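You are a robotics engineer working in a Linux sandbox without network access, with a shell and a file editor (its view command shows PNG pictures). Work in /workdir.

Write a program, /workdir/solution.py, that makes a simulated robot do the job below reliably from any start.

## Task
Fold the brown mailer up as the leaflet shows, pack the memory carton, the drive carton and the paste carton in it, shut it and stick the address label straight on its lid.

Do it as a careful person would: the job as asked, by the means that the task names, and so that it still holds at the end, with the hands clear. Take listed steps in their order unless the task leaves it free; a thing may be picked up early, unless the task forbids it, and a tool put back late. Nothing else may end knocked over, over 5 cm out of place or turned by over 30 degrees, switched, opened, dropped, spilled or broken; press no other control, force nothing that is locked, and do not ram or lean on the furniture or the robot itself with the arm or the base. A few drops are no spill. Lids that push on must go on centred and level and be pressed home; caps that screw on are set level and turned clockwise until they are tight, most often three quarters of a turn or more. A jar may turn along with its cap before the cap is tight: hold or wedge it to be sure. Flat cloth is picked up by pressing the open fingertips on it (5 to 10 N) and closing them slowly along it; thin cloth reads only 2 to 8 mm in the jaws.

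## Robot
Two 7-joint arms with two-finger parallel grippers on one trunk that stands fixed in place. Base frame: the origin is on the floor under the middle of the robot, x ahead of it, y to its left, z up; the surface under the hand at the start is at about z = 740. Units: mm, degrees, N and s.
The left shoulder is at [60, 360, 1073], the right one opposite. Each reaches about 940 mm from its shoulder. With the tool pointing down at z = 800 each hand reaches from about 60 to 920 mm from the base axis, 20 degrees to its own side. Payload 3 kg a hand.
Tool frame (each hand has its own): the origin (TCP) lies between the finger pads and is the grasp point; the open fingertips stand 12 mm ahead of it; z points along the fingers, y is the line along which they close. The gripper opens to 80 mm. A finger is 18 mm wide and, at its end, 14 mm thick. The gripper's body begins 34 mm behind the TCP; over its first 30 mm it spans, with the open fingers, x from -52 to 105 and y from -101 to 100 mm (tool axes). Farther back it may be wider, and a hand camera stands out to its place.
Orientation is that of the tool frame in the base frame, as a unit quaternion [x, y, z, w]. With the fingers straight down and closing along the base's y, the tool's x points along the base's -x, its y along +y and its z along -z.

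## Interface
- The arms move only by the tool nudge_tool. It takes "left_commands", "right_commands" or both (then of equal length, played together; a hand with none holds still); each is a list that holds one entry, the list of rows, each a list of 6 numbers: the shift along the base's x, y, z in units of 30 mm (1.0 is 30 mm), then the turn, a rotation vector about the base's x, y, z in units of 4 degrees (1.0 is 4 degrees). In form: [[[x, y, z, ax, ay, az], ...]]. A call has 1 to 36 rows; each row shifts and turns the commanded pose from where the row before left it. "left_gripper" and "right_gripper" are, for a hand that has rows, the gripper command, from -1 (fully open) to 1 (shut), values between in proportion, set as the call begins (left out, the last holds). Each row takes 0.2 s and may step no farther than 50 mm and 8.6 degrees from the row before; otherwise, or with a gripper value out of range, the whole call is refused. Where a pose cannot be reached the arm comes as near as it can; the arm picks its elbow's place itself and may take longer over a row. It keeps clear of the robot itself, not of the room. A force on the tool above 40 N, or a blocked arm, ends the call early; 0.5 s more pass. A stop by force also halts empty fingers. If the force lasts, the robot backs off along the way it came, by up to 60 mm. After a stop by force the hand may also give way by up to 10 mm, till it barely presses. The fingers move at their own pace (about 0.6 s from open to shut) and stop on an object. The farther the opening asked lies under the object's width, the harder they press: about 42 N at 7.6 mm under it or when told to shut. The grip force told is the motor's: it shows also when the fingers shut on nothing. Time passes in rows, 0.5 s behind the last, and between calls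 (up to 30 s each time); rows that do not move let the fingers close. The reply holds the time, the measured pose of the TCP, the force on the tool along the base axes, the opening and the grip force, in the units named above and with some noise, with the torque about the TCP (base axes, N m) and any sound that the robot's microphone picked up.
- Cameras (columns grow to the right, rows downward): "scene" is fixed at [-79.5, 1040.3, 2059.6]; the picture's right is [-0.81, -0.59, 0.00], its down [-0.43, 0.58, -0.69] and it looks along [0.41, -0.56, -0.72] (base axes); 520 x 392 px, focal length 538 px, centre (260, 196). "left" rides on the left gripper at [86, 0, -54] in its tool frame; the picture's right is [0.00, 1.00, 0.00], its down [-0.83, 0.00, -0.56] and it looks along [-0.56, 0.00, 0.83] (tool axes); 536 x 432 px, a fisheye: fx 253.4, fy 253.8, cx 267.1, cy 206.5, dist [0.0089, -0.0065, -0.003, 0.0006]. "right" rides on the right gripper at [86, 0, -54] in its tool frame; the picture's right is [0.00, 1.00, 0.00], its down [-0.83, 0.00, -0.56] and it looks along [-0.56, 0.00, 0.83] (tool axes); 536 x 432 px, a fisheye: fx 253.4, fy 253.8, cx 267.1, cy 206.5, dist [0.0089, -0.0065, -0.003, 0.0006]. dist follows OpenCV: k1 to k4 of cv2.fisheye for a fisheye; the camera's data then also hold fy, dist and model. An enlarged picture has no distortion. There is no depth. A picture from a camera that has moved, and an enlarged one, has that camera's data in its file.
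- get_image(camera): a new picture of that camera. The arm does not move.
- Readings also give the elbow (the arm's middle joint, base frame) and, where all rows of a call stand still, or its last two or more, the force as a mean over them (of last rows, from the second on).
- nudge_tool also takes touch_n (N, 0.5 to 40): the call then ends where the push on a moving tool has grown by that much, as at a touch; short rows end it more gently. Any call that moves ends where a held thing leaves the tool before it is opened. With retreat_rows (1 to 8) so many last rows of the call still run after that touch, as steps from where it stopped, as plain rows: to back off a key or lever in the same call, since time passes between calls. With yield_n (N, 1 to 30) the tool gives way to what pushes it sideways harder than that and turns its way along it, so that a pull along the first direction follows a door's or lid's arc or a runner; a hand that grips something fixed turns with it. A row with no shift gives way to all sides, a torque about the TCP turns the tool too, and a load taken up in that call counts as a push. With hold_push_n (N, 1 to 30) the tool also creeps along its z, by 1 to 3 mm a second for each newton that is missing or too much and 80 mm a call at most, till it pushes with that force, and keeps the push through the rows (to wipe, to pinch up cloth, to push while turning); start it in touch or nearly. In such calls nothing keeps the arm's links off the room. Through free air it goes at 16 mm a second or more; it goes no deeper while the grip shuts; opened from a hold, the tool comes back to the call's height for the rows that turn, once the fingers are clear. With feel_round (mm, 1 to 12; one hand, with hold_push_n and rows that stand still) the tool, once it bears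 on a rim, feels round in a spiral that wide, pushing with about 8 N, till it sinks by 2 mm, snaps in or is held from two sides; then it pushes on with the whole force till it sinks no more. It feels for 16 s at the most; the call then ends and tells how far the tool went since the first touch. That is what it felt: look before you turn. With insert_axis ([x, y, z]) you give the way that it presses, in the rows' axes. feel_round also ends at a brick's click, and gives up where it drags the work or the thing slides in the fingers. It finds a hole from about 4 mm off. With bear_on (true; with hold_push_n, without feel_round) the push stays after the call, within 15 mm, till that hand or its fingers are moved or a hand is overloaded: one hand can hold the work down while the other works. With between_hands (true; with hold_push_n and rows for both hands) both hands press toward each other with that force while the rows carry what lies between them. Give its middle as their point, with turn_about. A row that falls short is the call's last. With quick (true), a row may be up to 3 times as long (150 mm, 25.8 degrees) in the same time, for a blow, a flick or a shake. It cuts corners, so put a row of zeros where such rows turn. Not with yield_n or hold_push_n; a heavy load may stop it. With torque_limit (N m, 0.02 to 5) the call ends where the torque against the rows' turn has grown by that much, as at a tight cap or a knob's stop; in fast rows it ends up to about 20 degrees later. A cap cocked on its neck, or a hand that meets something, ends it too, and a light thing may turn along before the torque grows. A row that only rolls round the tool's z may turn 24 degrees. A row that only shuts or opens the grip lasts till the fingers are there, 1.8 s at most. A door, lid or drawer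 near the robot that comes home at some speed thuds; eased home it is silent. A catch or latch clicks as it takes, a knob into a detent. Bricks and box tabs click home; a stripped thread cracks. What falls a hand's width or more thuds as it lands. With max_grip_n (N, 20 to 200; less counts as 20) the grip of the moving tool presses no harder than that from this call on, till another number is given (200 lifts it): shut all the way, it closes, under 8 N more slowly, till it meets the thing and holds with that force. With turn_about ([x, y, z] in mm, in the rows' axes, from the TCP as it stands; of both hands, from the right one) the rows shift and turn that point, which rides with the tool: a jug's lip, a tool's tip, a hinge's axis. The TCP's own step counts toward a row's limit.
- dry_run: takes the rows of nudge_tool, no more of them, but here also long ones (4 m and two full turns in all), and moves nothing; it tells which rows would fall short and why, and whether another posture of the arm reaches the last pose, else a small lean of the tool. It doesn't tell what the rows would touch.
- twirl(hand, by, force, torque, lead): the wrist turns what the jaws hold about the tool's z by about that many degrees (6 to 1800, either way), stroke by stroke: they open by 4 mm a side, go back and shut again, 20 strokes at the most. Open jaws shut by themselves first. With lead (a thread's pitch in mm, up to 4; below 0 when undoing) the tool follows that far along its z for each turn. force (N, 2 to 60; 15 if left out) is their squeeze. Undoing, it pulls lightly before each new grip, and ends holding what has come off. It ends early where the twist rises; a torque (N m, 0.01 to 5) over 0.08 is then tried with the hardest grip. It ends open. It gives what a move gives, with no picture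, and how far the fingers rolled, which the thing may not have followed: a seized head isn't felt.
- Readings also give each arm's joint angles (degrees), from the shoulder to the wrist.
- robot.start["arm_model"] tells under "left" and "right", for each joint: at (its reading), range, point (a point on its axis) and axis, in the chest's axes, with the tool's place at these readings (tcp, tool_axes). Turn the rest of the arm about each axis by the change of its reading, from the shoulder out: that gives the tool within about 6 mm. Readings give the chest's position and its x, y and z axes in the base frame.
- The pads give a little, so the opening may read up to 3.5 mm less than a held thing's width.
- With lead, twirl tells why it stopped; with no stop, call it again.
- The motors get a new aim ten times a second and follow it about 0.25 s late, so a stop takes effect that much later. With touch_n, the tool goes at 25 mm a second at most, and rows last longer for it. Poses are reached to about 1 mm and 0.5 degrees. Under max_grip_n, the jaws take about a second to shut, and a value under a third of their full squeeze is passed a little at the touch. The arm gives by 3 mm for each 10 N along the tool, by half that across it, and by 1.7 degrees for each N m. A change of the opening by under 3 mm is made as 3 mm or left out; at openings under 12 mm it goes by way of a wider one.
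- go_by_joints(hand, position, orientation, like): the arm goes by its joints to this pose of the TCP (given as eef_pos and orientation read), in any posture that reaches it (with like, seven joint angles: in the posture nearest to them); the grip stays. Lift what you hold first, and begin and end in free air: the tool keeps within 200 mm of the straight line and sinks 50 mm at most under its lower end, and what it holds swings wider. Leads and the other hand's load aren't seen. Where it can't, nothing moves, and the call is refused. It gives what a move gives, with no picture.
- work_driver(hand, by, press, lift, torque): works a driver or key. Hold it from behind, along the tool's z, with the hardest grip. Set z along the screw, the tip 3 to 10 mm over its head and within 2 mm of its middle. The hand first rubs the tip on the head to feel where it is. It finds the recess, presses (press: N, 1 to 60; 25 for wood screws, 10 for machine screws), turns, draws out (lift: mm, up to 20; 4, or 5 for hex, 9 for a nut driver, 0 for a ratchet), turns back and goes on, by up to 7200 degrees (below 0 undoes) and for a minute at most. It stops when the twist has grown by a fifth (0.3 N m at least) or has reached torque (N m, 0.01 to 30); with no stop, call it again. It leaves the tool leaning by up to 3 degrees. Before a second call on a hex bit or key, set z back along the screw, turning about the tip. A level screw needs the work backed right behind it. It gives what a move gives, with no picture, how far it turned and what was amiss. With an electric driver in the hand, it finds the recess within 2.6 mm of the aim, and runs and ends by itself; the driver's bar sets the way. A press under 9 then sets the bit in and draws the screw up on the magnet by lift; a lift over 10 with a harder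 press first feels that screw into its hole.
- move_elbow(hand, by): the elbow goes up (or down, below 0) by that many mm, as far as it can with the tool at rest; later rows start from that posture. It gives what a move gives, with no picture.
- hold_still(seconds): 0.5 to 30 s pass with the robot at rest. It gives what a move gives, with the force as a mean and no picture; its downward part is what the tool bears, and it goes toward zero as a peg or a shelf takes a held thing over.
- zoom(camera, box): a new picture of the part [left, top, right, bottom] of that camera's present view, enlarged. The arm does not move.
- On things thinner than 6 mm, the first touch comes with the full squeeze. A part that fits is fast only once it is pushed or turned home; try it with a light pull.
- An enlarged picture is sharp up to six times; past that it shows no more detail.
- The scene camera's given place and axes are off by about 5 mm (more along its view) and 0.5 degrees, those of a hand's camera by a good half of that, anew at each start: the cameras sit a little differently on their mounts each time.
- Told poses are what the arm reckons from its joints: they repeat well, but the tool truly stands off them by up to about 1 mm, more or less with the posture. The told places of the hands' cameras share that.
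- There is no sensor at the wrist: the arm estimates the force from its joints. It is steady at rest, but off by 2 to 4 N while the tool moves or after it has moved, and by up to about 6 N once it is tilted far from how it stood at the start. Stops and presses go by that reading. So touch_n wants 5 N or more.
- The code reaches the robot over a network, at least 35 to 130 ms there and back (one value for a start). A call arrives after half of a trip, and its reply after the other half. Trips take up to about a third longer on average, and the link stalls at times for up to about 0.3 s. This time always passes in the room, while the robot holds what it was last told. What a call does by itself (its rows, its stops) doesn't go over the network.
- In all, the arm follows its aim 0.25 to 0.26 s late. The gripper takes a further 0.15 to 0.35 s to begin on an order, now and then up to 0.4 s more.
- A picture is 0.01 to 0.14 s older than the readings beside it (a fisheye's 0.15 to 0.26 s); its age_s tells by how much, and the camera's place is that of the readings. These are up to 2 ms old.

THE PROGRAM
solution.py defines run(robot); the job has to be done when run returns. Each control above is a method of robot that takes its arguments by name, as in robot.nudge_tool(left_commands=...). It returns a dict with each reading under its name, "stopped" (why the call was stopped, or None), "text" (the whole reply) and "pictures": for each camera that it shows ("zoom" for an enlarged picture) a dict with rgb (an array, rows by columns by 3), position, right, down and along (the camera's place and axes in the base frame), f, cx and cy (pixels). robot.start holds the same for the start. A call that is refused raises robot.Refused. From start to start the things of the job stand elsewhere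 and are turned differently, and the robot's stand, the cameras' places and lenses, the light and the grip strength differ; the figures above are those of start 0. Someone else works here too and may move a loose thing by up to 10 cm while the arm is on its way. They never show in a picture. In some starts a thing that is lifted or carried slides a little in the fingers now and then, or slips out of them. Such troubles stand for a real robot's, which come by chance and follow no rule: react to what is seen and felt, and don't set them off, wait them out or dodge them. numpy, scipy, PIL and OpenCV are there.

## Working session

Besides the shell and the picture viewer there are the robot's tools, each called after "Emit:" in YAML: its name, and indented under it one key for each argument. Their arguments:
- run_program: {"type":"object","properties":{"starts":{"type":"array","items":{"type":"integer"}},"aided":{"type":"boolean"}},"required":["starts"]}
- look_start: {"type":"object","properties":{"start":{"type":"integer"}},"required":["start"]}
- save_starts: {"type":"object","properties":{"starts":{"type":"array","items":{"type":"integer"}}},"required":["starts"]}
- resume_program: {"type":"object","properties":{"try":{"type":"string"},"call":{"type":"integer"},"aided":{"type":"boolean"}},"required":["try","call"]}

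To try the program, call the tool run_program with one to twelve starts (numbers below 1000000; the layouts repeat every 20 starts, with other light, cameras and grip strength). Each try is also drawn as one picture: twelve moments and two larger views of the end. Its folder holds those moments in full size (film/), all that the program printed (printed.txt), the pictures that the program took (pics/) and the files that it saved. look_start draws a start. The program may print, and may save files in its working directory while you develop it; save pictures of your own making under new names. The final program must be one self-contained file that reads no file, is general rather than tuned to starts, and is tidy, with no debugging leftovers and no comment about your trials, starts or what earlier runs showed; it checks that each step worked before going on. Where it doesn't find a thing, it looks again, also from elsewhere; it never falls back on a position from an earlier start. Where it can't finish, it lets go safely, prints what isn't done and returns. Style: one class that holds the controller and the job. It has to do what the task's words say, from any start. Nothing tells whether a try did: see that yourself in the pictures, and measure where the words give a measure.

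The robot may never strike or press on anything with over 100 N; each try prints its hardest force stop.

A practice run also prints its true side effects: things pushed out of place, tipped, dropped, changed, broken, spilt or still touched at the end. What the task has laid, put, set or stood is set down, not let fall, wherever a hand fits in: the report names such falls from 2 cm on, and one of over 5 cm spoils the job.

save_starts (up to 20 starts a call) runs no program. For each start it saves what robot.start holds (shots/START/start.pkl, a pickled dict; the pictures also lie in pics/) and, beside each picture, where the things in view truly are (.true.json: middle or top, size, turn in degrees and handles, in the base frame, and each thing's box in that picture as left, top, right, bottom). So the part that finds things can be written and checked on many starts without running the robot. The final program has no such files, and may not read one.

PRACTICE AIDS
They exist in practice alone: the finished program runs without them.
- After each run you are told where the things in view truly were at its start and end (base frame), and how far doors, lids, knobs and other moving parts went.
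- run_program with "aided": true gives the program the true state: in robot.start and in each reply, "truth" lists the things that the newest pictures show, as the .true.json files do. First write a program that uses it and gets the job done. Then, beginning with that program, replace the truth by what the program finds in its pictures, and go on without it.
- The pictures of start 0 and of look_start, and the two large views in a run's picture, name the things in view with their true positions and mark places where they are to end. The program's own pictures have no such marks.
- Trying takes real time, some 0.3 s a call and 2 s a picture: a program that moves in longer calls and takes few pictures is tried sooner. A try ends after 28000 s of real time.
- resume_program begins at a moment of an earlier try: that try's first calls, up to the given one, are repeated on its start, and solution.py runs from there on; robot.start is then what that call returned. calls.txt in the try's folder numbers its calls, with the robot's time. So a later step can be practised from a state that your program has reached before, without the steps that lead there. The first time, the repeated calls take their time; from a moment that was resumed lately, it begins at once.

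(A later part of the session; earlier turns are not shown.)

```bash
cd /workdir; sed -n 1,430p src/d_job.py
```

```text
    # ---- Poses on the mailer ----

    def tcp(self, point, rotation):
        return self.placed(vec(*point), self.place), turn(Z, self.place[2]) @ rotation

    def tip(self, point, rotation):
        return self.tcp(vec(*point) - TIP * rotation[:, 2], rotation)

    def along(self, direction):
        return turn(Z, self.place[2]) @ direction

    def local(self, point):
        return (point - vec(*self.place[:2], TABLE)) @ turn(Z, self.place[2])

    def pin_pose(self, u, v, lean, height):
        return self.tip((u, v, 2 * HALF + polar(lean, 9)[1] + height), downward(np.sign(v) * 90, lean))

    def flap_pose(self, flap, side, angle, under=0, gap=0, up=0):
        """The shut fingertips at the free edge of a flap that stands at an angle, or so far under that edge."""
        (u, v), outward, length, camera, lean, aside = FLAPS[flap]
        narrow = outward == camera
        edge = polar(angle, length, -HALF) - polar(max(angle, 90 if narrow else 105), under)
        u, v = vec(u, v + (aside if under else 0)) + polar(outward, edge[0] + gap + (8 if narrow else 12.5))
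        return self.tip((u, side * v, HALF + edge[1] + up), downward(side * camera, np.interp(angle, (50, 100), (0, lean))))

    def flap_axis(self, flap, side, angle):
        """From the free edge of a flap toward its crease."""
        flat, up = polar(angle)
        return -self.along(vec(*polar(side * FLAPS[flap][1], flat), up))

    def front_pose(self, side, angle, radius=57):
        out, up = polar(angle, radius)
        return self.tcp((-56.5 - out, side * 65, HALF + up), turn(Y, angle - 90) @ downward(side * 90, 15))

    def ear_pose(self, side, angle, height=40):
        """One finger of the half-open hand behind a front ear."""
        out, back = polar(angle, 38, -HALF)
        return self.tip((back - 84.5 + np.interp(angle, (75, 105), (-18, 0)), side * (104 + out), height),
                        turn(Y, np.interp(angle, (0, 50), (9, 0))) @ downward(side * 90, np.interp(angle, (-20, 75), (-10, 12))))

    def wing_grip(self, back, wing, bend=0, radius=47):
        """The jaws on the right wing, by which the back wall is first raised."""
        lid = rising(back + bend)
        flat, up = polar(wing)
        out = -flat * Y + up * rising(back + bend + 90)
        return self.tcp(vec(56.5, -87.5, HALF) + 68 * rising(back) + 66 * lid + radius * out, frame(-out, -lid))

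    def corner_pose(self, side, back, lid, away=0, slant=36, v=74, radius=93):
        """The jaws on a side edge of the lid."""
        up = rising(back + lid)
        c, s = polar(slant)
        fingers = -(c * side * Y + s * up)
        return self.tip(vec(56.5, side * v, HALF) + 68 * rising(back) + radius * up - away * fingers, frame(fingers, s * side * Y - c * up))

    def inner_grip(self, side, outer, inner, radius=52):
        """The jaws on an inner wall, given its slope and that of its outer wall."""
        v, z = vec(98, HALF) + polar(outer, 68.3) + polar(outer + (inner - outer) / 4, 6.8) + polar(inner, radius)
        return self.tcp((-6, side * v, z), turn(X, side * (inner - 90)) @ downward(180, 8))

    def straddle_pose(self, side, opening, v, z, lean):
        """The jaws over a side wall, with the edge of the outer pad at (v, z)."""
        rotation = turn(X, -side * lean) @ downward(180, np.interp(v, (150, 215), (8, 0)))
        v, z = vec(v, z) + polar(90 - lean, TIP, opening / 2)
        return self.tcp((-6, side * v, z), rotation)

    def wing_pose(self, side, angle, radius=38, gap=0):
        """The shut fingers lie behind a wing of the upright lid."""
        rotation = frame(vec(0, *polar(15, -1)) * (1, side, 1), -Z)
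        normal, out = vec(*polar(side * angle), 0), vec(*polar(side * (angle + 90)), 0)
        gap += HALF + 9 * abs(rotation[:, 0] @ normal) + 14 * abs(rotation[:, 1] @ normal)
        return self.tip(LID_HINGE + (0, side * 87, 66) + radius * out + gap * normal, rotation)

    def tuck_grip(self, tuck, away=0, lid=0):
        """The right jaws on the side edge of the tuck flap."""
        position, rotation = self.corner_pose(-1, 90, 0, away, 15, 68, 151)
        offset, bend = position - self.placed(LID_HINGE + LID_LENGTH * Z, self.place), turn(self.along(-Y), lid + tuck)
        return self.placed(LID_HINGE + LID_LENGTH * rising(90 + lid), self.place) + bend @ offset, bend @ rotation @ turn(Z, 180)

    def fork_pose(self, lid, opening, reach=62, gap=0):
        """The jaws astride the ridge of lid and tuck; the rear fingertip lies on the lid, so far from the ridge."""
        rotation = turn(Y, np.interp(lid, (0, 63, 70, 80), (52, -11, -9, 0))) @ downward(90)
        point = LID_HINGE + 14 * Y + (LID_LENGTH - reach) * rising(90 + lid) + (HALF + gap) * rising(lid)
        return self.tip(point - opening / 2 * rotation[:, 1], rotation)

    # ---- Holding the mailer ----

    def planar(self, hand):
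        position, rotation = self.pose(hand)
        return vec(*(position + TIP * rotation[:, 2])[:2], bearing(rotation[:, 1]))

    def hold(self, hand, by):
        self.holder, self.held_by, self.anchor = hand, by, (self.planar(hand), self.place)

    def follow(self):
        """The mailer goes where the hand that holds it goes."""
        (then, place), now = self.anchor, self.planar(self.holder)
        change = wrap(now[2] - then[2])
        self.place = vec(*(now[:2] + polar(change, *(place - then)[:2])), wrap(place[2] + change))

    def hover(self, hand, pose, height, grip, folds=()):
        """Hops to pose() and looks at the mailer from there, again and again if it has been moved."""
        if self.postures[hand] == FROM_ABOVE and self.reading[hand + '_joint angles'][1] < 35:
            self.rest(hand)
        for _ in range(4):
            self.hop(hand, pose(), height, grip)
            if self.look(hand, folds=folds) < 12:
                return
            if self.held_by == 'pin':
                break
        raise RuntimeError('the mailer has moved')

    def away(self, hand, height=180):
        """Takes a hand to its side of the mailer, from where it sees all of it."""
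        heading = np.clip(self.place[2], -30, 30)
        position = self.placed(vec(60, SIDE[hand] * 255, height), (*self.place[:2], heading))
        self.hop(hand, (position, downward(heading + SIDE[hand] * 90)), height - 70)

    def bear(self, hand):
        """Sets the push of a pinning hand to 25 N."""
        self.shift(hand, (self.force(hand) - 25 * Z) * (0.4, 0.4, 0.36), 3)

    def pin(self, hand, u, v, lean):
        """Holds the blank down with both fingertips."""
        self.move(hand, [self.pin_pose(u, v, lean, 4)], 30)
        self.move(hand, [self.pin_pose(u, v, lean, -9)], 4)
        self.bear(hand)
        self.hold(hand, 'pin')

    def put_pin(self, hand, u, v, lean):
        self.hover(hand, lambda: self.pin_pose(u, v, lean, 100), 100, 80)
        self.pin(hand, u, v, lean)

    def renew_hold(self):
        """A force stop makes both hands give way."""
        if self.held_by == 'pin' and self.force(self.holder)[2] < 15:
            self.aim[self.holder] = self.pose(self.holder)
            self.bear(self.holder)
            self.bear(self.holder)
        if self.held_by == 'lid' and self.force(self.holder)[2] < 7:
            self.press_down(self.holder, 16)

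    def release(self, away=70):
        hand = self.holder
        if self.held_by == 'pin':
            self.follow()
            self.move(hand, [(self.pose(hand)[0] + away * Z, self.aim[hand][1])], 35)
        else:
            self.grip(hand, 44)
            self.shift(hand, -away * self.aim[hand][1][:, 2])
        self.holder = self.held_by = None

    def clamp(self, hand, what, thickest=7):
        self.grip(hand, 0)
        if not 1.2 < self.opening(hand) < thickest:
            raise RuntimeError(f'the {what} is not in the jaws')

    # ---- Folding ----

    def loosen(self, hand, flap, side, force):
        """Pushes on the edge of a flat flap and lifts it, so that it stays open by a finger's width."""
        def pose(angle=0, gap=0, up=0):
            return self.flap_pose(flap, side, angle, 0, gap, up)

        self.move(hand, [pose(0, -14, 6)], 30)
        self.move(hand, [pose(0, -14)], 3)
        level = self.pose(hand)[0][2] - pose(up=2 * HALF)[0][2]
        self.move(hand, [pose(0, -14, 6), pose(0, 6, 6)], 10)
        for _ in range(4):
            self.renew_hold()
            low, pushing = pose(0, 6, level + 0.65), 0
            if not self.play({hand: [shifted(low, 2 * Z), low, low]}, 8):
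                error = self.pose(hand)[0][2] - low[0][2]
                if abs(error) > 0.8:
                    self.shift(hand, -error / 2 * Z)
                self.push(hand, self.flap_axis(flap, side, 0), force, [low] * 7)
                self.follow()
            if not self.reading['stopped']:
                pushing = self.push(hand, self.flap_axis(flap, side, 20), force,
                                    [pose(angle) for angle in (0, 1.5, 4, 7, 10, 14, 18, 22, 26, 30, 34, 38, 42, 42, 42)])
                self.follow()
            height = self.local(self.pose(hand)[0])[2] - 8
            clear = self.pose(hand)[0] - 7 * self.flap_axis(flap, side, 0) + 3 * Z, self.aim[hand][1]
            self.move(hand, [clear, pose(0, 0, 0.8 * height + 4), pose(0, 7, 0.4 * height + 4)])
            self.aim[hand] = self.pose(hand)[0], self.aim[hand][1]
            self.follow()
            if pushing > 3.5:
                return level
        raise RuntimeError(f'the {flap} does not come up')

    def bend(self, hand, flap, side, level, top, dwell, press=0):
        """Gets under a loosened flap and bends it far enough over for it to spring back to where it should stand."""
        def pose(angle, under=11, gap=0, up=0):
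            return self.flap_pose(flap, side, angle, under, gap, up)

        low = pose(0, 0.01, 5, level + 2.5)
        self.move(hand, [low], 20)
        self.push(hand, self.flap_axis(flap, side, 0), 8, [low] * 8)
        self.push(hand, self.flap_axis(flap, side, 10), 8, [pose(angle, 10) for angle in (9, 12, 16, 21, 27, 33, 39, 45, 51, 57)])
        if self.reading['stopped']:
            raise RuntimeError(self.reading['stopped'])
        self.follow()
        self.move(hand, [pose(angle) for angle in (*range(70, top, 8), top)], 13)
        for _ in range(3 if press else 0):
            self.push(hand, self.flap_axis(flap, side, 60), press, [self.aim[hand]] * 16)
            if not self.reading['stopped']:
                break
            self.renew_hold()
        self.wait(dwell)
        self.move(hand, [pose(angle) for angle in np.linspace(top, top / 2, 4)[1:]] + [pose(top / 2, 1, 12, 15)], 28)
        self.follow()

    def lift_flap(self, flap, side, force, top, dwell):
        hand, name = HAND[side], f'{HAND[side]} {flap}'
        self.renew_hold()
        self.hover(hand, lambda: self.flap_pose(flap, side, 0, 0, -14, 100), 100, 0, [name])
        level = self.loosen(hand, flap, side, force) if self.folds[name] < 10 else 0
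        self.bend(hand, flap, side, level, top, dwell)
        self.folds[name] = 0.56 * top

    def check_fold(self, hand, name, least):
        self.away(hand)
        self.look(hand, folds=[name])
        if self.folds[name] < least:
            raise RuntimeError(f'the {name} is not folded')

    def front_is_near(self):
        """Whether the front wall lies too near the right shoulder for that arm."""
        return np.linalg.norm(self.placed(-125 * X, self.place)[:2] - SHOULDER[RIGHT]) < 340

    def raise_front(self):
        if self.folds['front'] > 70:
            return
        facing = 1 if abs(self.place[2]) < 90 else -1
        cramped = self.gaps(self.zone([oblong(40, 140, 0, facing * 172)]), self.feeder_rim(), self.place).min() < 12
        worker, holder = (LEFT, RIGHT) if cramped or self.front_is_near() or self.place[2] < -20 else (RIGHT, LEFT)
        side = SIDE[worker] * facing
        for _ in range(3):
            self.play({holder: self.winding(holder, self.pin_pose(60, -side * 38, 20, 90)),
                       worker: self.winding(worker, self.flap_pose('front', side, 0, 0, -14, 100))}, 48, 8.5, {holder: 80, worker: 0})
            if self.look(LEFT, RIGHT) < 12:
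                break
        self.pin(holder, 60, -side * 38, 20)
        if self.look(worker) > 12:
            raise RuntimeError('the mailer has moved')
        level = self.loosen(worker, 'front', side, 10) if self.folds['front'] < 10 else 0
        self.release(10)
        self.pin(holder, 120, -side * 42, 18)
        self.bend(worker, 'front', side, level, 134, 3, 26)
        self.folds['front'] = 86
        self.release(100)
        self.away(holder)
        self.check_fold(worker, 'front', 70)

    def take_front(self, side):
        hand = HAND[side]
        if self.holder == hand:
            return
        if self.holder:
            self.release()
        self.away(HAND[-side])
        self.hover(hand, lambda: self.front_pose(side, 86, 125), 110, 44)
        self.move(hand, [self.front_pose(side, 86)])
        self.clamp(hand, 'front wall')
        self.folds['front'] = 86
        self.hold(hand, 'front')

    def slide(self, route):
        """The hand that holds the mailer slides it through the places."""
        position, rotation = self.aim[self.holder]
        poses = [(self.placed(self.local(position), place) + Z, turn(Z, place[2] - self.place[2]) @ rotation) for place in route]
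        self.move(self.holder, poses[:-1] + [shifted(poses[-1], -Z)], 12, 4)
        self.follow()

    def carry_blank(self):
        self.take_front(1 if self.front_is_near() else -1)
        self.slide(self.work_place)

    def fold_front_ear(self, side):
        hand, name = HAND[side], f'{HAND[side]} front ear'
        self.take_front(-side)
        self.hover(hand, lambda: self.ear_pose(side, -24, 100), 100, 50)
        self.move(hand, [self.ear_pose(side, -24)], 30)
        self.move(hand, [self.ear_pose(side, angle) for angle in range(-10, 125, 12)], 20)
        self.move(hand, [self.tip((-51.3, side * 69, 40), turn(Y, -3) @ downward(side * 90, 12))] * 3, 8, grip=20)
        self.wait(3)
        self.move(hand, [self.ear_pose(side, angle) for angle in (122, 100, 85)] + [self.ear_pose(side, 85, 90)], 20, grip=50)
        self.folds[name] = 87
        self.check_fold(hand, name, 60)

    def pin_beside(self, side, u):
        """The hand on one side pins the lid's root while the other one works."""
        if (self.holder, self.held_by) != (HAND[side], 'pin'):
            if self.holder:
                self.release()
            self.away(HAND[-side])
            self.put_pin(HAND[side], u, side * 58, 10)

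    def fold_back_ear(self, side):
        self.pin_beside(-side, 100 if side > 0 else 135)
        self.lift_flap('back ear', side, 9, 150, 3)
        self.check_fold(HAND[side], f'{HAND[side]} back ear', 60)

    def raise_back(self):
        """Creases the back wall by way of the right wing, and ends with the right hand holding the lid upright."""
        if self.folds['back'] > 25:
            return
        if self.folds['right wing'] < 40:
            self.pin_beside(1, 135)
            self.lift_flap('wing', -1, 9, 105, 2)
            self.check_fold(RIGHT, 'right wing', 40)
            self.release()
        self.put_pin(LEFT, 0, 200, 5)
        self.rest(RIGHT, FROM_SIDE)
        self.hover(RIGHT, lambda: self.wing_grip(0, 62, radius=95), 100, 44)
        self.move(RIGHT, [self.wing_grip(0, 62)], 20)
        self.clamp(RIGHT, 'wing')
        self.move(RIGHT, [self.wing_grip(back, np.interp(back, (0, 80), (62, 0)), min(5, back / 2))
                          for back in (5, 10, 15, 20, 28, 36, 44, 52, 60, 68, 76, 84, 91)], 25, 8.5)
        self.wait(3)
        self.move(RIGHT, [self.wing_grip(back, np.interp(back, (44, 85), (25, 0)), 2) for back in range(84, 43, -8)], 28, 8.5)
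        self.folds.update({'back': 42, 'right wing': 24})
        self.grip(RIGHT, 76, 3)
        self.move(RIGHT, [self.corner_pose(-1, 42, 2, 0, 15, 124, 76), self.corner_pose(-1, 42, 2, 0, 34, 104, 88),
                          self.corner_pose(-1, 42, 2)], 20, 8)
        self.folds['right wing'] = 2
        self.stand_lid(-1)

    def stand_lid(self, side):
        """Grips the lid's corner, stands the back wall upright on the table and lets the other hand go."""
        hand = HAND[side]
        self.clamp(hand, 'lid')
        self.move(hand, [self.corner_pose(side, back, np.interp(back, (42, 60), (2, 10))) for back in range(round(self.folds['back']) + 8, 85, 8)]
                  + [self.corner_pose(side, *LID_HOLD)], 20, 8.5)
        self.press_down(hand, 16, 10)
        self.folds.update(back=89, lid=2)
        if self.held_by == 'lid':
            self.leave_lid(-side)
            self.press_down(hand, 16)
        elif self.holder:
            self.release(100)
        self.hold(hand, 'lid')

    def leave_lid(self, side):
        """Lets go of the lid's corner, and on the way turns the wing back out of the side wall's way."""
        behind = self.corner_pose(side, 89, 1, v=122, radius=74)
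        spread = shifted(behind, self.along(40 * X))
        self.grip(HAND[side], 44)
        self.move(HAND[side], [self.corner_pose(side, 89, 1, v=105, radius=100), behind, spread, spread, spread], 15)
        self.move(HAND[side], [behind, self.corner_pose(side, 89, 1, 60, v=122, radius=74)])

    def take_lid(self, side):
        """The hand on one side takes the lid's corner, if need be from the other hand."""
        hand, back, lid = HAND[side], self.folds['back'], self.folds['lid']
        if self.holder == hand:
            return
        if back < 75:
            self.take_front(-side)
        self.rest(hand, FROM_SIDE)
        self.hover(hand, lambda: self.corner_pose(side, back, lid, 70), 150, 50 if back > 75 else 76)
        self.move(hand, [self.corner_pose(side, back, lid)], 20)
        self.stand_lid(side)

    def crease_wall(self, side):
        """Raises a side wall by its inner wall, which leaves both standing half way."""
        hand = HAND[side]
        if self.folds[f'{hand} inner'] < 35:
            self.lift_flap('inner', side, 8, 112, 1)
        self.move(hand, [self.straddle_pose(side, 45, 230, 90, 22)], 30, grip=45)
        self.move(hand, [self.straddle_pose(side, 45, 205, 24, 22), self.inner_grip(side, 2, 66)], 15)
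        self.grip(hand, 20)
        self.clamp(hand, 'inner wall')
        self.folds.update({f'{hand} outer': 46, f'{hand} inner': 46})
        self.move(hand, [self.inner_grip(side, *slopes) for slopes in
                         ((12, 74), (24, 82), (35, 90), (50, 99), (60, 104), (70, 109), (80, 113), (90, 116))], 12)
        self.wait(3.5)
        self.move(hand, [self.inner_grip(side, *slopes) for slopes in ((75, 108), (60, 100), (50, 95))], 15)
        self.grip(hand, 58, 3)
        self.move(hand, [self.inner_grip(side, 50, 95, 100)])

    def seat_wall(self, side):
        """Pinches the doubled wall, which brings its tabs over the slots, and presses them in with the palm.

        A hard pinch creases the wall; only a light one lets the inner wall slide down.
        """
        hand, pose, hard = HAND[side], self.straddle_pose(side, 9.5, 99.4, 33, 0), True
        for _ in range(7):
            pinch = [shifted(pose, rise * Z) for rise in np.linspace(-1, 3 * hard, 6)]
            if self.play({hand: pinch}, grips={hand: 0 if hard else 9.5}):
                self.play({hand: pinch[2:]})
            pose = vec(*self.pose(hand)[0][:2], pose[0][2]), pose[1]
            closed = self.opening(hand) < 12.5
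            if closed and not hard:
                self.push(hand, -Z, 29, [pose] * 9)
            hard = not closed
            self.play({hand: [shifted(self.pose(hand), Z)] * 3}, grips={hand: 30})
            self.push(hand, -Z, 24, [pose] * 6)
            self.play({hand: [shifted(self.pose(hand), 5 * Z)] * 2}, grips={hand: 26})
            if self.clicks >= 2:
                return

    def fold_wall(self, side):
        hand = HAND[side]

        def jaws(opening, *path):
            return [self.straddle_pose(side, opening, *point) for point in path]

        self.take_lid(-side)
        self.rest(hand)
        if self.folds[f'{hand} outer'] < 25:
            self.crease_wall(side)
        self.clicks = 0
        self.move(hand, jaws(58, (240, 120, 35), (215, 50, 45)), 30, grip=58)
        self.move(hand, jaws(58, (150, 38, 45)), 12)
        self.move(hand, jaws(58, (124, 44, 42), (110, 50, 34)), 10)
        self.move(hand, jaws(58, (100, 55, 25), (98.5, 52, 12)), 8)
        self.play({hand: jaws(40, (98.5, 46, 5), (98.5, 37, 0))}, 8, grips={hand: 40})
        self.play({hand: jaws(24, (99, 34, 0))}, 8, grips={hand: 24})
        self.seat_wall(side)
        self.play({hand: [shifted(self.pose(hand), 6 * Z)] * 3}, 4, grips={hand: 40})
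        self.shift(hand, 70 * Z, 25)
        self.folds.update({f'{hand} outer': 90, f'{hand} top': 90, f'{hand} inner': 90,
                           f'{hand} front ear': 90, f'{hand} back ear': 90, 'front': 88})
        self.move(hand, [self.tcp((-25, side * 130, 140), self.aim[hand][1]), self.tcp((-10, side * 260, 150), downward(180))], 45)
        self.away(hand)
        self.look(hand, folds=[f'{hand} outer'])
        if self.folds[f'{hand} outer'] < 75:
            self.folds.update({f'{hand} outer': 50, f'{hand} top': 45, f'{hand} inner': 45})
            raise RuntimeError(f'the {hand} wall has not latched')
```

```bash
cd /workdir; sed -n 430,850p src/d_job.py
```

```text
    # ---- Cartons ----

    def seek(self, hand, find, place):
        """Finds a thing near its last place, else from higher up and from elsewhere."""
        views = []
        for x, y, z in [(None, None, None), (*place[:2], 1010), (450, SIDE[hand] * 250, 1080), (650, SIDE[hand] * 250, 1050), (500, 0, 1080)]:
            if x:
                self.play({hand: [shifted(self.aim[hand], Z * max(1010 - self.aim[hand][0][2], 0))]}, 48)
                self.play({hand: self.winding(hand, (vec(min(x, 750), y, z), downward(180, -15)))}, 48, 8.5, {hand: 80})
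            views = views[-1:] + [self.picture(hand)]
            found, score = find(views, place, 320 if x else 115)
            if score > 0.5:
                return found
        raise RuntimeError('a thing is not found')

    def carton_pose(self, name, place):
        """The grip on the upper half of a carton; far from the shoulder the hand leans."""
        outward = place[:2] - SHOULDER[RIGHT]
        lean = np.interp(np.linalg.norm(outward), (REACH, REACH + 80), (0, 20))
        rotation = turn(vec(*polar(bearing(outward) - 90), 0), lean) @ downward(wrap(2 * (place[2] + 110)) / 2 - 110, 5)
        return vec(*place[:2], TABLE + CARTONS[name][0][2] - 8) - TIP * rotation[:, 2], rotation

    def round_lid(self, pose, height, grip=None):
        """Hops to a pose on the right of the mailer, by way of the lane that is clear of the upright lid."""
        start, end = self.local(self.aim[RIGHT][0]), self.local(pose[0])
        if self.folds['back'] > 25 and min(start[0], end[0]) < 160 and max(start[0], end[0]) > 0:
            for (u, v, _), rotation in ((start, self.aim[RIGHT][1]), (end, pose[1])):
                if v > -265:
                    self.hop(RIGHT, (self.placed(vec(u, -265, height + TIP), self.place), rotation), height, grip)
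        self.hop(RIGHT, pose, height, grip)

    def pick(self, name):
        width = CARTONS[name][0][1]

        def find(views, guess, span):
            return self.find_carton(views, name, guess, span)

        for _ in range(4):
            before = self.cartons[name]
            self.round_lid(shifted(self.carton_pose(name, before), 70 * Z), 78, width + 22)
            self.cartons[name] = self.seek(RIGHT, find, before)
            if np.linalg.norm(self.carton_pose(name, self.cartons[name])[0] + 70 * Z - self.aim[RIGHT][0]) < 15:
                break
        pose = self.carton_pose(name, self.cartons[name])
        self.move(RIGHT, self.winding(RIGHT, shifted(pose, 22 * Z)), grip=width + 22)
        self.move(RIGHT, [pose], 8, touch_n=20)
        self.grip(RIGHT, 0, 3, max_grip_n=20)
        if abs(self.opening(RIGHT) - width + 1) > 3.5:
            raise RuntimeError(f'the {name} carton is not in the jaws')
        self.carried = name

    def set_down(self, pose):
        self.move(RIGHT, [shifted(pose, 12 * Z)], 20)
        self.play({RIGHT: [pose]}, 5, touch_n=8)
        opening = CARTONS[self.carried][0][1] + 5
        self.carried = None
        self.grip(RIGHT, opening, max_grip_n=200)
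        self.shift(RIGHT, 70 * Z, 30)

    def park(self, name, place):
        """Puts a carton where it is out of the way."""
        self.pick(name)
        (position, rotation), before = self.aim[RIGHT], self.cartons[name]
        camera = bearing(rotation[:, 0])
        change = wrap(2 * (camera + place[2] - before[2] + 110)) / 2 - 110 - camera
        pose = self.placed(position - vec(*before[:2], TABLE), (*place[:2], change)), turn(Z, change) @ rotation
        self.hop(RIGHT, shifted(pose, 30 * Z), 36)
        self.set_down(pose)
        self.cartons[name] = self.seek(RIGHT, lambda views, guess, span: self.find_carton(views, name, guess, span), place)
        if np.linalg.norm(self.cartons[name][:2] - place[:2]) > 15:
            raise RuntimeError(f'the {name} carton is not where it was put')

    def packed(self, name, view):
        """Whether the carton's colour shows through the opening of the box."""
        spots = np.stack(np.meshgrid(np.arange(-50, 51, 4.0), np.arange(-86, 87, 4.0), [19.0]), -1).reshape(-1, 3)
        pixels = self.project(view, self.placed(spots, self.place))
        return 16 * (self.sample(view[name], pixels) * self.sample(view['seen'], pixels, 0) > 0.5).sum() > 400

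    def pack(self, name):
        _, v, roll = CARTONS[name]
        rotation = turn(X, roll) @ downward(180, 5)
        if self.holder:
            self.release()
        if self.postures[LEFT] != FROM_SIDE:
            self.rest(LEFT, FROM_SIDE)
        self.move(LEFT, [self.tcp((40, 260, 230), downward(90, 45))], 40, 8)
        self.rest(RIGHT)
        self.pick(name)
        self.round_lid(self.tcp((-25, -265, 50), rotation), 36)
        self.move(RIGHT, [self.tcp((-25, -260, 112), rotation)], 35)
        self.look(LEFT, RIGHT)
        self.move(RIGHT, [self.tcp((-25, -260, 112), rotation), self.tcp((-25, v, 112), rotation)], 35)
        if self.look(RIGHT) > 12:
            raise RuntimeError('the mailer has moved')
        self.move(RIGHT, [self.tcp((-4, v, 112), rotation), self.tip((-1, v, 85), rotation), self.tip((-1, v, 55), rotation)], 20)
        self.set_down(self.tip((3.5, v, 27.5), rotation))
        self.move(RIGHT, [self.tcp((-25, v, 125), downward(180, 5))], 30)
        inside = self.packed(name, self.picture(RIGHT))
        self.move(RIGHT, [self.tcp((-25, -265, 125), downward(180, 5))], 48)
        if not inside:
            raise RuntimeError(f'the {name} carton is not in the box')

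    # ---- Shutting ----

    def carry_box(self):
        """Slides the packed box by its right wall."""
        goal = self.box_place()
        if self.distance(self.place, goal) > 25:
            self.hover(RIGHT, lambda: shifted(self.straddle_pose(-1, 36, 112.6, 110, 0), self.along(-20 * X)), 110, 36)
            self.move(RIGHT, [self.straddle_pose(-1, 36, 112.6, z, 0) for z in (90, 50)], 20)
            self.clamp(RIGHT, 'side wall', 14)
            self.hold(RIGHT, 'wall')
            self.slide(self.route(goal, (0, 0)))
            self.release()

    def fold_wing(self, side):
        """One hand holds the upright lid by the top of its tuck flap, near the wing that the other one folds."""
        hand, other, name = HAND[side], HAND[-side], f'{HAND[side]} wing'

        def top(height):
            return self.tcp(LID_HINGE + (0, side * 35, height), downward(-side * 90))

        self.rest(other, HIGH_ELBOW)
        self.rest(hand, FROM_SIDE)
        self.hover(other, lambda: top(225), 280, 60)
        self.move(other, [top(160)], 20)
        self.clamp(other, 'tuck flap')
        self.hold(other, 'tuck')
        self.move(hand, [shifted(self.wing_pose(side, 0, 130, 20), 70 * Z), shifted(self.wing_pose(side, 0, 60, 20), 45 * Z)], 45, 8.5, 0)
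        self.move(hand, [self.wing_pose(side, 0, gap=20)] + [self.wing_pose(side, angle) for angle in range(0, 91, 15)], 20)
        self.move(hand, [self.wing_pose(side, angle) for angle in range(104, 161, 14)], 12)
        self.wait(2)
        self.move(hand, [self.wing_pose(side, angle) for angle in (140, 120, 100, 85)] + [self.wing_pose(side, 85, gap=50)])
        self.folds[name] = 88
        self.move(hand, [self.wing_pose(side, 85, gap=90)], 40)
        self.release()
        self.look(LEFT, RIGHT, folds=[name])
        if self.folds[name] < 65:
            raise RuntimeError(f'the {name} is not folded')

    def fork_lid(self):
        """The left hand takes lid and tuck flap between its open fingers, once the right one has bent the flap over."""
        lid, tuck = self.folds['lid'], self.folds['tuck']
        helped = lid < 20 and tuck < 65
        if helped:
            self.rest(RIGHT, CAMERA_UP)
        self.hop(LEFT, self.fork_pose(lid, 64, -35 if helped else 10, 15), 270, 64)
        if helped:
            self.move(RIGHT, [self.tuck_grip(tuck, 70, lid)], 30, grip=40)
            self.move(RIGHT, [self.tuck_grip(tuck, 0, lid)], 20)
            self.clamp(RIGHT, 'tuck flap')
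            self.move(RIGHT, [self.tuck_grip(tuck)], 8)
            self.press_down(RIGHT, 18)
            self.push(RIGHT, -Z, 18, [self.tuck_grip(angle) for angle in (*range(round(tuck), 78, 5), 78, 78, 78)])
            self.move(LEFT, [self.fork_pose(0, 64, 30, 15), self.fork_pose(0, 64, 36)], 10)
            self.press_down(LEFT, 10)
            self.grip(RIGHT, 13, 3)
            self.move(RIGHT, [shifted(self.pose(RIGHT), self.along(vec(*shift))) for shift in ((-6, -2, 2), (-30, -30, 3), (-30, -75, 3))], 20)
            self.move(LEFT, [self.fork_pose(0, 64)], 4)
            self.shift(RIGHT, self.along(-110 * Y), 45)
            return 0
        self.move(LEFT, [self.fork_pose(lid, 64, 30, 4), self.fork_pose(lid, 64, 62, -3)], 5)
        return lid

    def tuck_in(self):
        """Swings the forked lid down, with the tuck flap drawn in far enough to pass the front wall."""
        lid = self.fork_lid()
        self.rest(RIGHT, FROM_SIDE)
        self.move(RIGHT, [self.tcp((0, -230, 170), downward(-90, 60))], 40, 8.5, 80)
        self.move(LEFT, [self.fork_pose(angle, 64) for angle in np.linspace(lid, max(lid, 40), 6)], 10, 4)
        lid = max(lid, 42)
        self.move(LEFT, [self.fork_pose(lid, 54)] * 3, grip=54)
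        self.move(LEFT, [self.fork_pose(angle, 54) for angle in np.linspace(lid, 64, 5)], 8, 4)
        self.move(LEFT, [self.fork_pose(angle, 60) for angle in (65, 67, 69, 71)], grip=60)
        self.move(LEFT, [self.fork_pose(72, 70), self.fork_pose(73, 80), self.fork_pose(74, 80)], grip=80)
        self.move(LEFT, [self.fork_pose(angle, 80) for angle in (80, 85, 88)], 4)
        self.shift(LEFT, 40 * Z, 25)
        self.folds.update(lid=80, tuck=98)
        self.look(RIGHT, folds=['lid'])
        if self.folds['lid'] < 67:
            self.folds['tuck'] = 75
            raise RuntimeError('the tuck flap is not in the box')

    def shut_lid(self):
        if self.folds['lid'] < 67:
            self.tuck_in()
        self.hop(LEFT, self.tcp((-32, 0, 130), downward(90)), 110, 0)
        self.move(LEFT, [self.tcp((-32, 0, 88), downward(90))], 8)
        self.press_down(LEFT, 15)
        self.move(LEFT, [shifted(self.pose(LEFT), 80 * Z)])
        self.folds.update(lid=91, tuck=88)
        self.away(LEFT)
        self.look(LEFT, RIGHT, folds=['lid'])
        if self.folds['lid'] < 85:
            raise RuntimeError('the lid is not shut')

    # ---- Label ----

    @staticmethod
    def slanted(heading, tip, pitch):
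        """The jaws open up and down and point along the heading, down by the pitch."""
        rotation = turn(Z, heading) @ frame(rising(-pitch), Y)
        return tip - TIP * rotation[:, 2], rotation

    def take_label(self):
        def find(views, guess, span):
            return self.find_label(views, guess, (span, span, 60 if span < 200 else 175))

        def pose(forward, up):
            return self.slanted(self.label[2], self.placed(vec(forward - 42.5, 0, LABEL_HEIGHT + up), self.label), 40)

        self.rest(LEFT, HIGH_ELBOW)
        for _ in range(4):
            before = self.label
            self.hop(LEFT, (self.placed(vec(0, 0, LABEL_HEIGHT + 110), before), downward(before[2] + 180)), 170, 80)
            self.label = self.seek(LEFT, find, before)
            if self.distance(before, self.label) < 15:
                break
        path = [pose(*point) for point in ((-30, 130), (-28, 70), (-25, 12), (17.5, 12), (34, 70), (20, 140))]
        (start, rotation), end = path[-1], self.label_pose(LABEL_PITCH, LABEL_PITCH, 110)
        onward = [(start + share * (end[0] - start), turn(Z, share * wrap(self.place[2] - self.label[2])) @ rotation)
                  for share in (0.2, 0.4, 0.6, 0.8)]
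        self.swing(LEFT, path[0], self.posture_for(LEFT, [*path, *onward, end, self.label_pose(0, 0)]))
        self.move(LEFT, [pose(-25, 12)], grip=50)
        self.move(LEFT, [pose(17.5, 12)], 10)
        self.grip(LEFT, 0, 5)
        self.move(LEFT, [pose(20, 25), pose(28, 50), pose(34, 70)], 6)
        self.move(LEFT, path[-1:])
        self.carried = 'label'

    def label_pose(self, end, middle, up=0, slip=(0, 0, 0)):
        """The left hand's pose when the label's free third and its middle third slope by so much.

        The slip tells how the label sits in the jaws: shifted to the camera's side, farther out, and turned.
        """
        u, z = vec(42.5, 70.4 + up) + polar(180 - end, 28.3) + polar(180 - middle, 28.3) + polar(180 - LABEL_PITCH, 21.5)
        position, rotation = self.slanted(self.place[2], self.placed(vec(u, LABEL_V, z), self.place), LABEL_PITCH)
        turned = rotation @ turn(Y, -slip[2])
        return position + TIP * rotation[:, 2] - turned @ (slip[0], 0, slip[1] + TIP), turned

    def label_slip(self):
        """Measures with the right camera how the label sits in the left jaws."""
        position, rotation = self.pose(LEFT)
        face = self.outline([(x, 0, z) for z, x in oblong(-7, 78, -30, 30)], 3)

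        def shape(values, view):
            hanging = face @ (turn(Y, values[2]) @ turn(X, values[3])).T + (values[0], 0, values[1] + TIP)
            return [hanging @ rotation.T + position]

        view = self.picture(RIGHT)
        view['seen'] = view['round']
        values, agree, _ = max((self.fit([view], 'light', shape, (0, 0, skew, 0), (6, 6, 10, 6)) for skew in (0, -12, 12)), key=lambda fit: fit[1])
        if agree < 0.4:
            self.carried = None
            raise RuntimeError('the label is not in the jaws')
        return values[:3]

    def dab_pose(self, u, up, lean):
        rotation = downward(-20 if lean else 0, lean)
        return self.tip(vec(u, LABEL_V, 70.2 + up) - (9 if lean else 0) * rotation[:, 0], rotation)

    def stick_label(self):
        """Lays the label's free end on the lid, holds it there while the jaws let go, and presses it all down."""
        if not self.carried:
            self.take_label()
        self.rest(RIGHT, HIGH_ELBOW)
        self.move(LEFT, [self.label_pose(LABEL_PITCH, LABEL_PITCH, 110)], 30)
        self.move(RIGHT, [self.tcp((100, -260, 220), downward(-45, 20))], 45, 8.5, 80)
        self.look(RIGHT)
        self.move(LEFT, [self.label_pose(LABEL_PITCH + 5, LABEL_PITCH + 3, 25)], 20)
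        self.move(RIGHT, [self.tcp((165, -200, 190), downward(-30, 20)), self.tcp((165, -60, 190), downward(-15, 20))], 40, 8.5)
        self.look(RIGHT)
        slip = self.label_slip()
        self.move(LEFT, [self.label_pose(LABEL_PITCH + 5, LABEL_PITCH + 3, up, slip) for up in (15, 0)]
                  + [self.label_pose(LABEL_PITCH * (1 - share), LABEL_PITCH * (1 - share / 1.5), 0, slip) for share in np.linspace(0, 1, 6)], 5)
        self.move(LEFT, [self.label_pose(0, 8, 0, slip), self.label_pose(0, 0, 0, slip)], 3)
        self.move(RIGHT, [self.dab_pose(70, 45, 50), self.dab_pose(30, 14, 50), self.dab_pose(8, 3, 50)], 15, grip=0)
        self.press_down(RIGHT, 12, 7)
        self.carried = None
        upper = self.aim[LEFT][1][:, 1] * np.sign(self.aim[LEFT][1][2, 1])
        self.move(LEFT, [shifted(self.aim[LEFT], upper * rise) for rise in (3, 7, 7)], grip=14)
        self.shift(LEFT, self.along(-21 * X), 2)
        self.shift(LEFT, self.along(vec(-30, 0, 10)), 6)
        self.shift(LEFT, self.along(vec(0, 200, 60)), 40)
        self.move(RIGHT, [shifted(self.pose(RIGHT), 30 * Z), self.dab_pose(30, 40, 0)], spin=8)
        for u in (30, 1, -28):
            self.move(RIGHT, [self.dab_pose(u, 20, 0), self.dab_pose(u, 2, 0)], 8)
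            self.press_down(RIGHT, 10, 6)
            self.aim[RIGHT] = self.pose(RIGHT)
            self.shift(RIGHT, 20 * Z)
        self.shift(RIGHT, 110 * Z)

    def check_label(self):
        face = self.outline([(*p, 70.7) for p in oblong(-42.5, 42.5, -30, 30)], 3)
        self.look(RIGHT)
        values, agree, _ = self.fit([self.picture(RIGHT)], 'light', lambda values, view: [self.placed(face, values)],
                                    (*self.placed(vec(0, LABEL_V, 0), self.place)[:2], self.place[2]), (8, 8, 8))
        if agree < 0.6 or abs(wrap(values[2] - self.place[2])) > 5:
            raise RuntimeError('the label is not seen straight on the lid')

    # ---- The job ----

    def view_from(self, centre, x, y, z, camera, lean=0):
        """Views from both hands, which stand on either side of a point."""
        self.play({hand: self.winding(hand, (vec(centre[0] + x, centre[1] + side * y, z), downward(side * camera, lean)))
                   for side, hand in HAND.items()}, 48, 8.5, dict.fromkeys(SIDE, 80))
        return [self.picture(hand) for hand in SIDE]

    def survey(self):
        """Finds the blank, the cartons, the label and the free part of the table."""
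        for x, z in ((480, 1080), (620, 1080), (380, 1050)):
            views = self.view_from((0, 0), x, 200, z, 180, -15)
            place, score = self.find_mailer(views, (500, 50, 0), (260, 330, 175))
            if score > 0.5:
                views += self.view_from(place, 50, 170, 990, 90) + self.view_from(place, 130, 150, 960, 45)
                self.place, agree = self.calibrate(views, place)
                if agree > 0.55:
                    break
        else:
            raise RuntimeError('the mailer is not found')
        self.label, score = self.find_label(views[0::2], (620, self.place[1] + 300, 0), (280, 300, 60))
        if score < 0.5:
            self.label = self.seek(LEFT, lambda views, guess, span: self.find_label(views, guess, (span, span, 175)), self.label)
        self.rest(LEFT)
        for name in CARTONS:
            place, score = self.find_carton(views[1::2], name, (540, self.place[1] - 230, 0), 330)
            self.cartons[name] = place if score > 0.5 else \
                self.seek(RIGHT, lambda views, guess, span: self.find_carton(views, name, guess, span), place)
        self.map_table(views)

    def let_go(self, keep_lid=False):
        """Puts down a carton, opens the jaws and takes the hands up and aside."""
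        if self.carried in CARTONS and self.opening(RIGHT) > 10:
            self.aim[RIGHT] = self.pose(RIGHT)
            self.round_lid(shifted(self.carton_pose(self.carried, self.cartons[self.carried]), 30 * Z), 100)
            self.set_down(self.carton_pose(self.carried, self.cartons[self.carried]))
        if self.carried in CARTONS:
            self.carried = None
        if not (keep_lid and self.held_by == 'lid' and 1.2 < self.opening(self.holder) < 7):
            self.holder = self.held_by = None
        free = [hand for hand in SIDE if hand != self.holder and not (hand == LEFT and self.carried)]
        for hand in free:
            self.aim[hand] = self.pose(hand)
            self.play({hand: [self.aim[hand]] * 3}, grips={hand: min(self.opening(hand) + 26, 80)}, max_grip_n=200)
            self.play({hand: [shifted(self.pose(hand), -80 * self.aim[hand][1][:, 2])]})
        for hand in free:
            self.rest(hand)
        return free

    def recover(self, folds):
        free = self.let_go(keep_lid=True)
        if self.place is not None:
            for hand in free:
                self.away(hand, 230)
            self.look(*free, folds=folds)

    def attempt(self, what, step, *arguments, folds=(), tries=3):
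        """Does a step; when it fails, steps back, looks at the folds that it concerns and tries again."""
        for count in range(1, tries + 1):
            try:
                if count > 1:
                    self.recover(folds)
                return step(*arguments)
            except RuntimeError as error:
                if count == tries:
                    raise RuntimeError(f'{what}: {error}') from None
                print(f'Trying again to {what}: {error}')

    def make_room(self):
        route, parks, _ = self.plan()
        for name, place in parks.items():
            self.rest(RIGHT)
            self.attempt(f'move the {name} carton aside', self.park, name, place)
        self.work_place = route
        self.rest(RIGHT)

    def steps(self):
        yield 'find the things', self.survey, (), ()
        yield 'make room', self.make_room, (), ()
        yield 'raise the front wall', self.raise_front, (), ['front']
        yield 'slide the blank to where there is room', self.carry_blank, (), ['front']
        for side, name in HAND.items():
            yield f'fold the {name} front ear', self.fold_front_ear, (side,), [f'{name} front ear']
        for side, name in HAND.items():
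            yield f'fold the {name} back ear', self.fold_back_ear, (side,), [f'{name} back ear']
        yield 'raise the back wall', self.raise_back, (), ['back', 'right wing']
        for side, name in HAND.items():
            yield f'fold the {name} wall', self.fold_wall, (side,), ()
        for name in CARTONS:
            yield f'pack the {name} carton', self.pack, (name,), ()
        yield 'slide the box within reach of both arms', self.carry_box, (), ()
        for side, name in HAND.items():
            yield f'fold the {name} wing', self.fold_wing, (side,), [f'{name} wing']
        yield 'shut the lid', self.shut_lid, (), ['lid', 'tuck']
        yield 'stick the label on', self.stick_label, (), ()
        yield 'check the label', self.check_label, (), ()

    def work(self):
        steps = list(self.steps())
        for index, (what, step, arguments, folds) in enumerate(steps):
            try:
                self.attempt(what, step, *arguments, folds=folds)
            except RuntimeError as error:
                print(f'Gave up: {error}. Not done: ' + '; '.join(entry[0] for entry in steps[index:]) + '.')
                try:
                    self.let_go()
                except RuntimeError as error:
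                    print(f'The hands could not be cleared: {error}')
                return
        print('The mailer is folded, packed, shut and labelled.')


def run(robot):
    MailerJob(robot).work()
```

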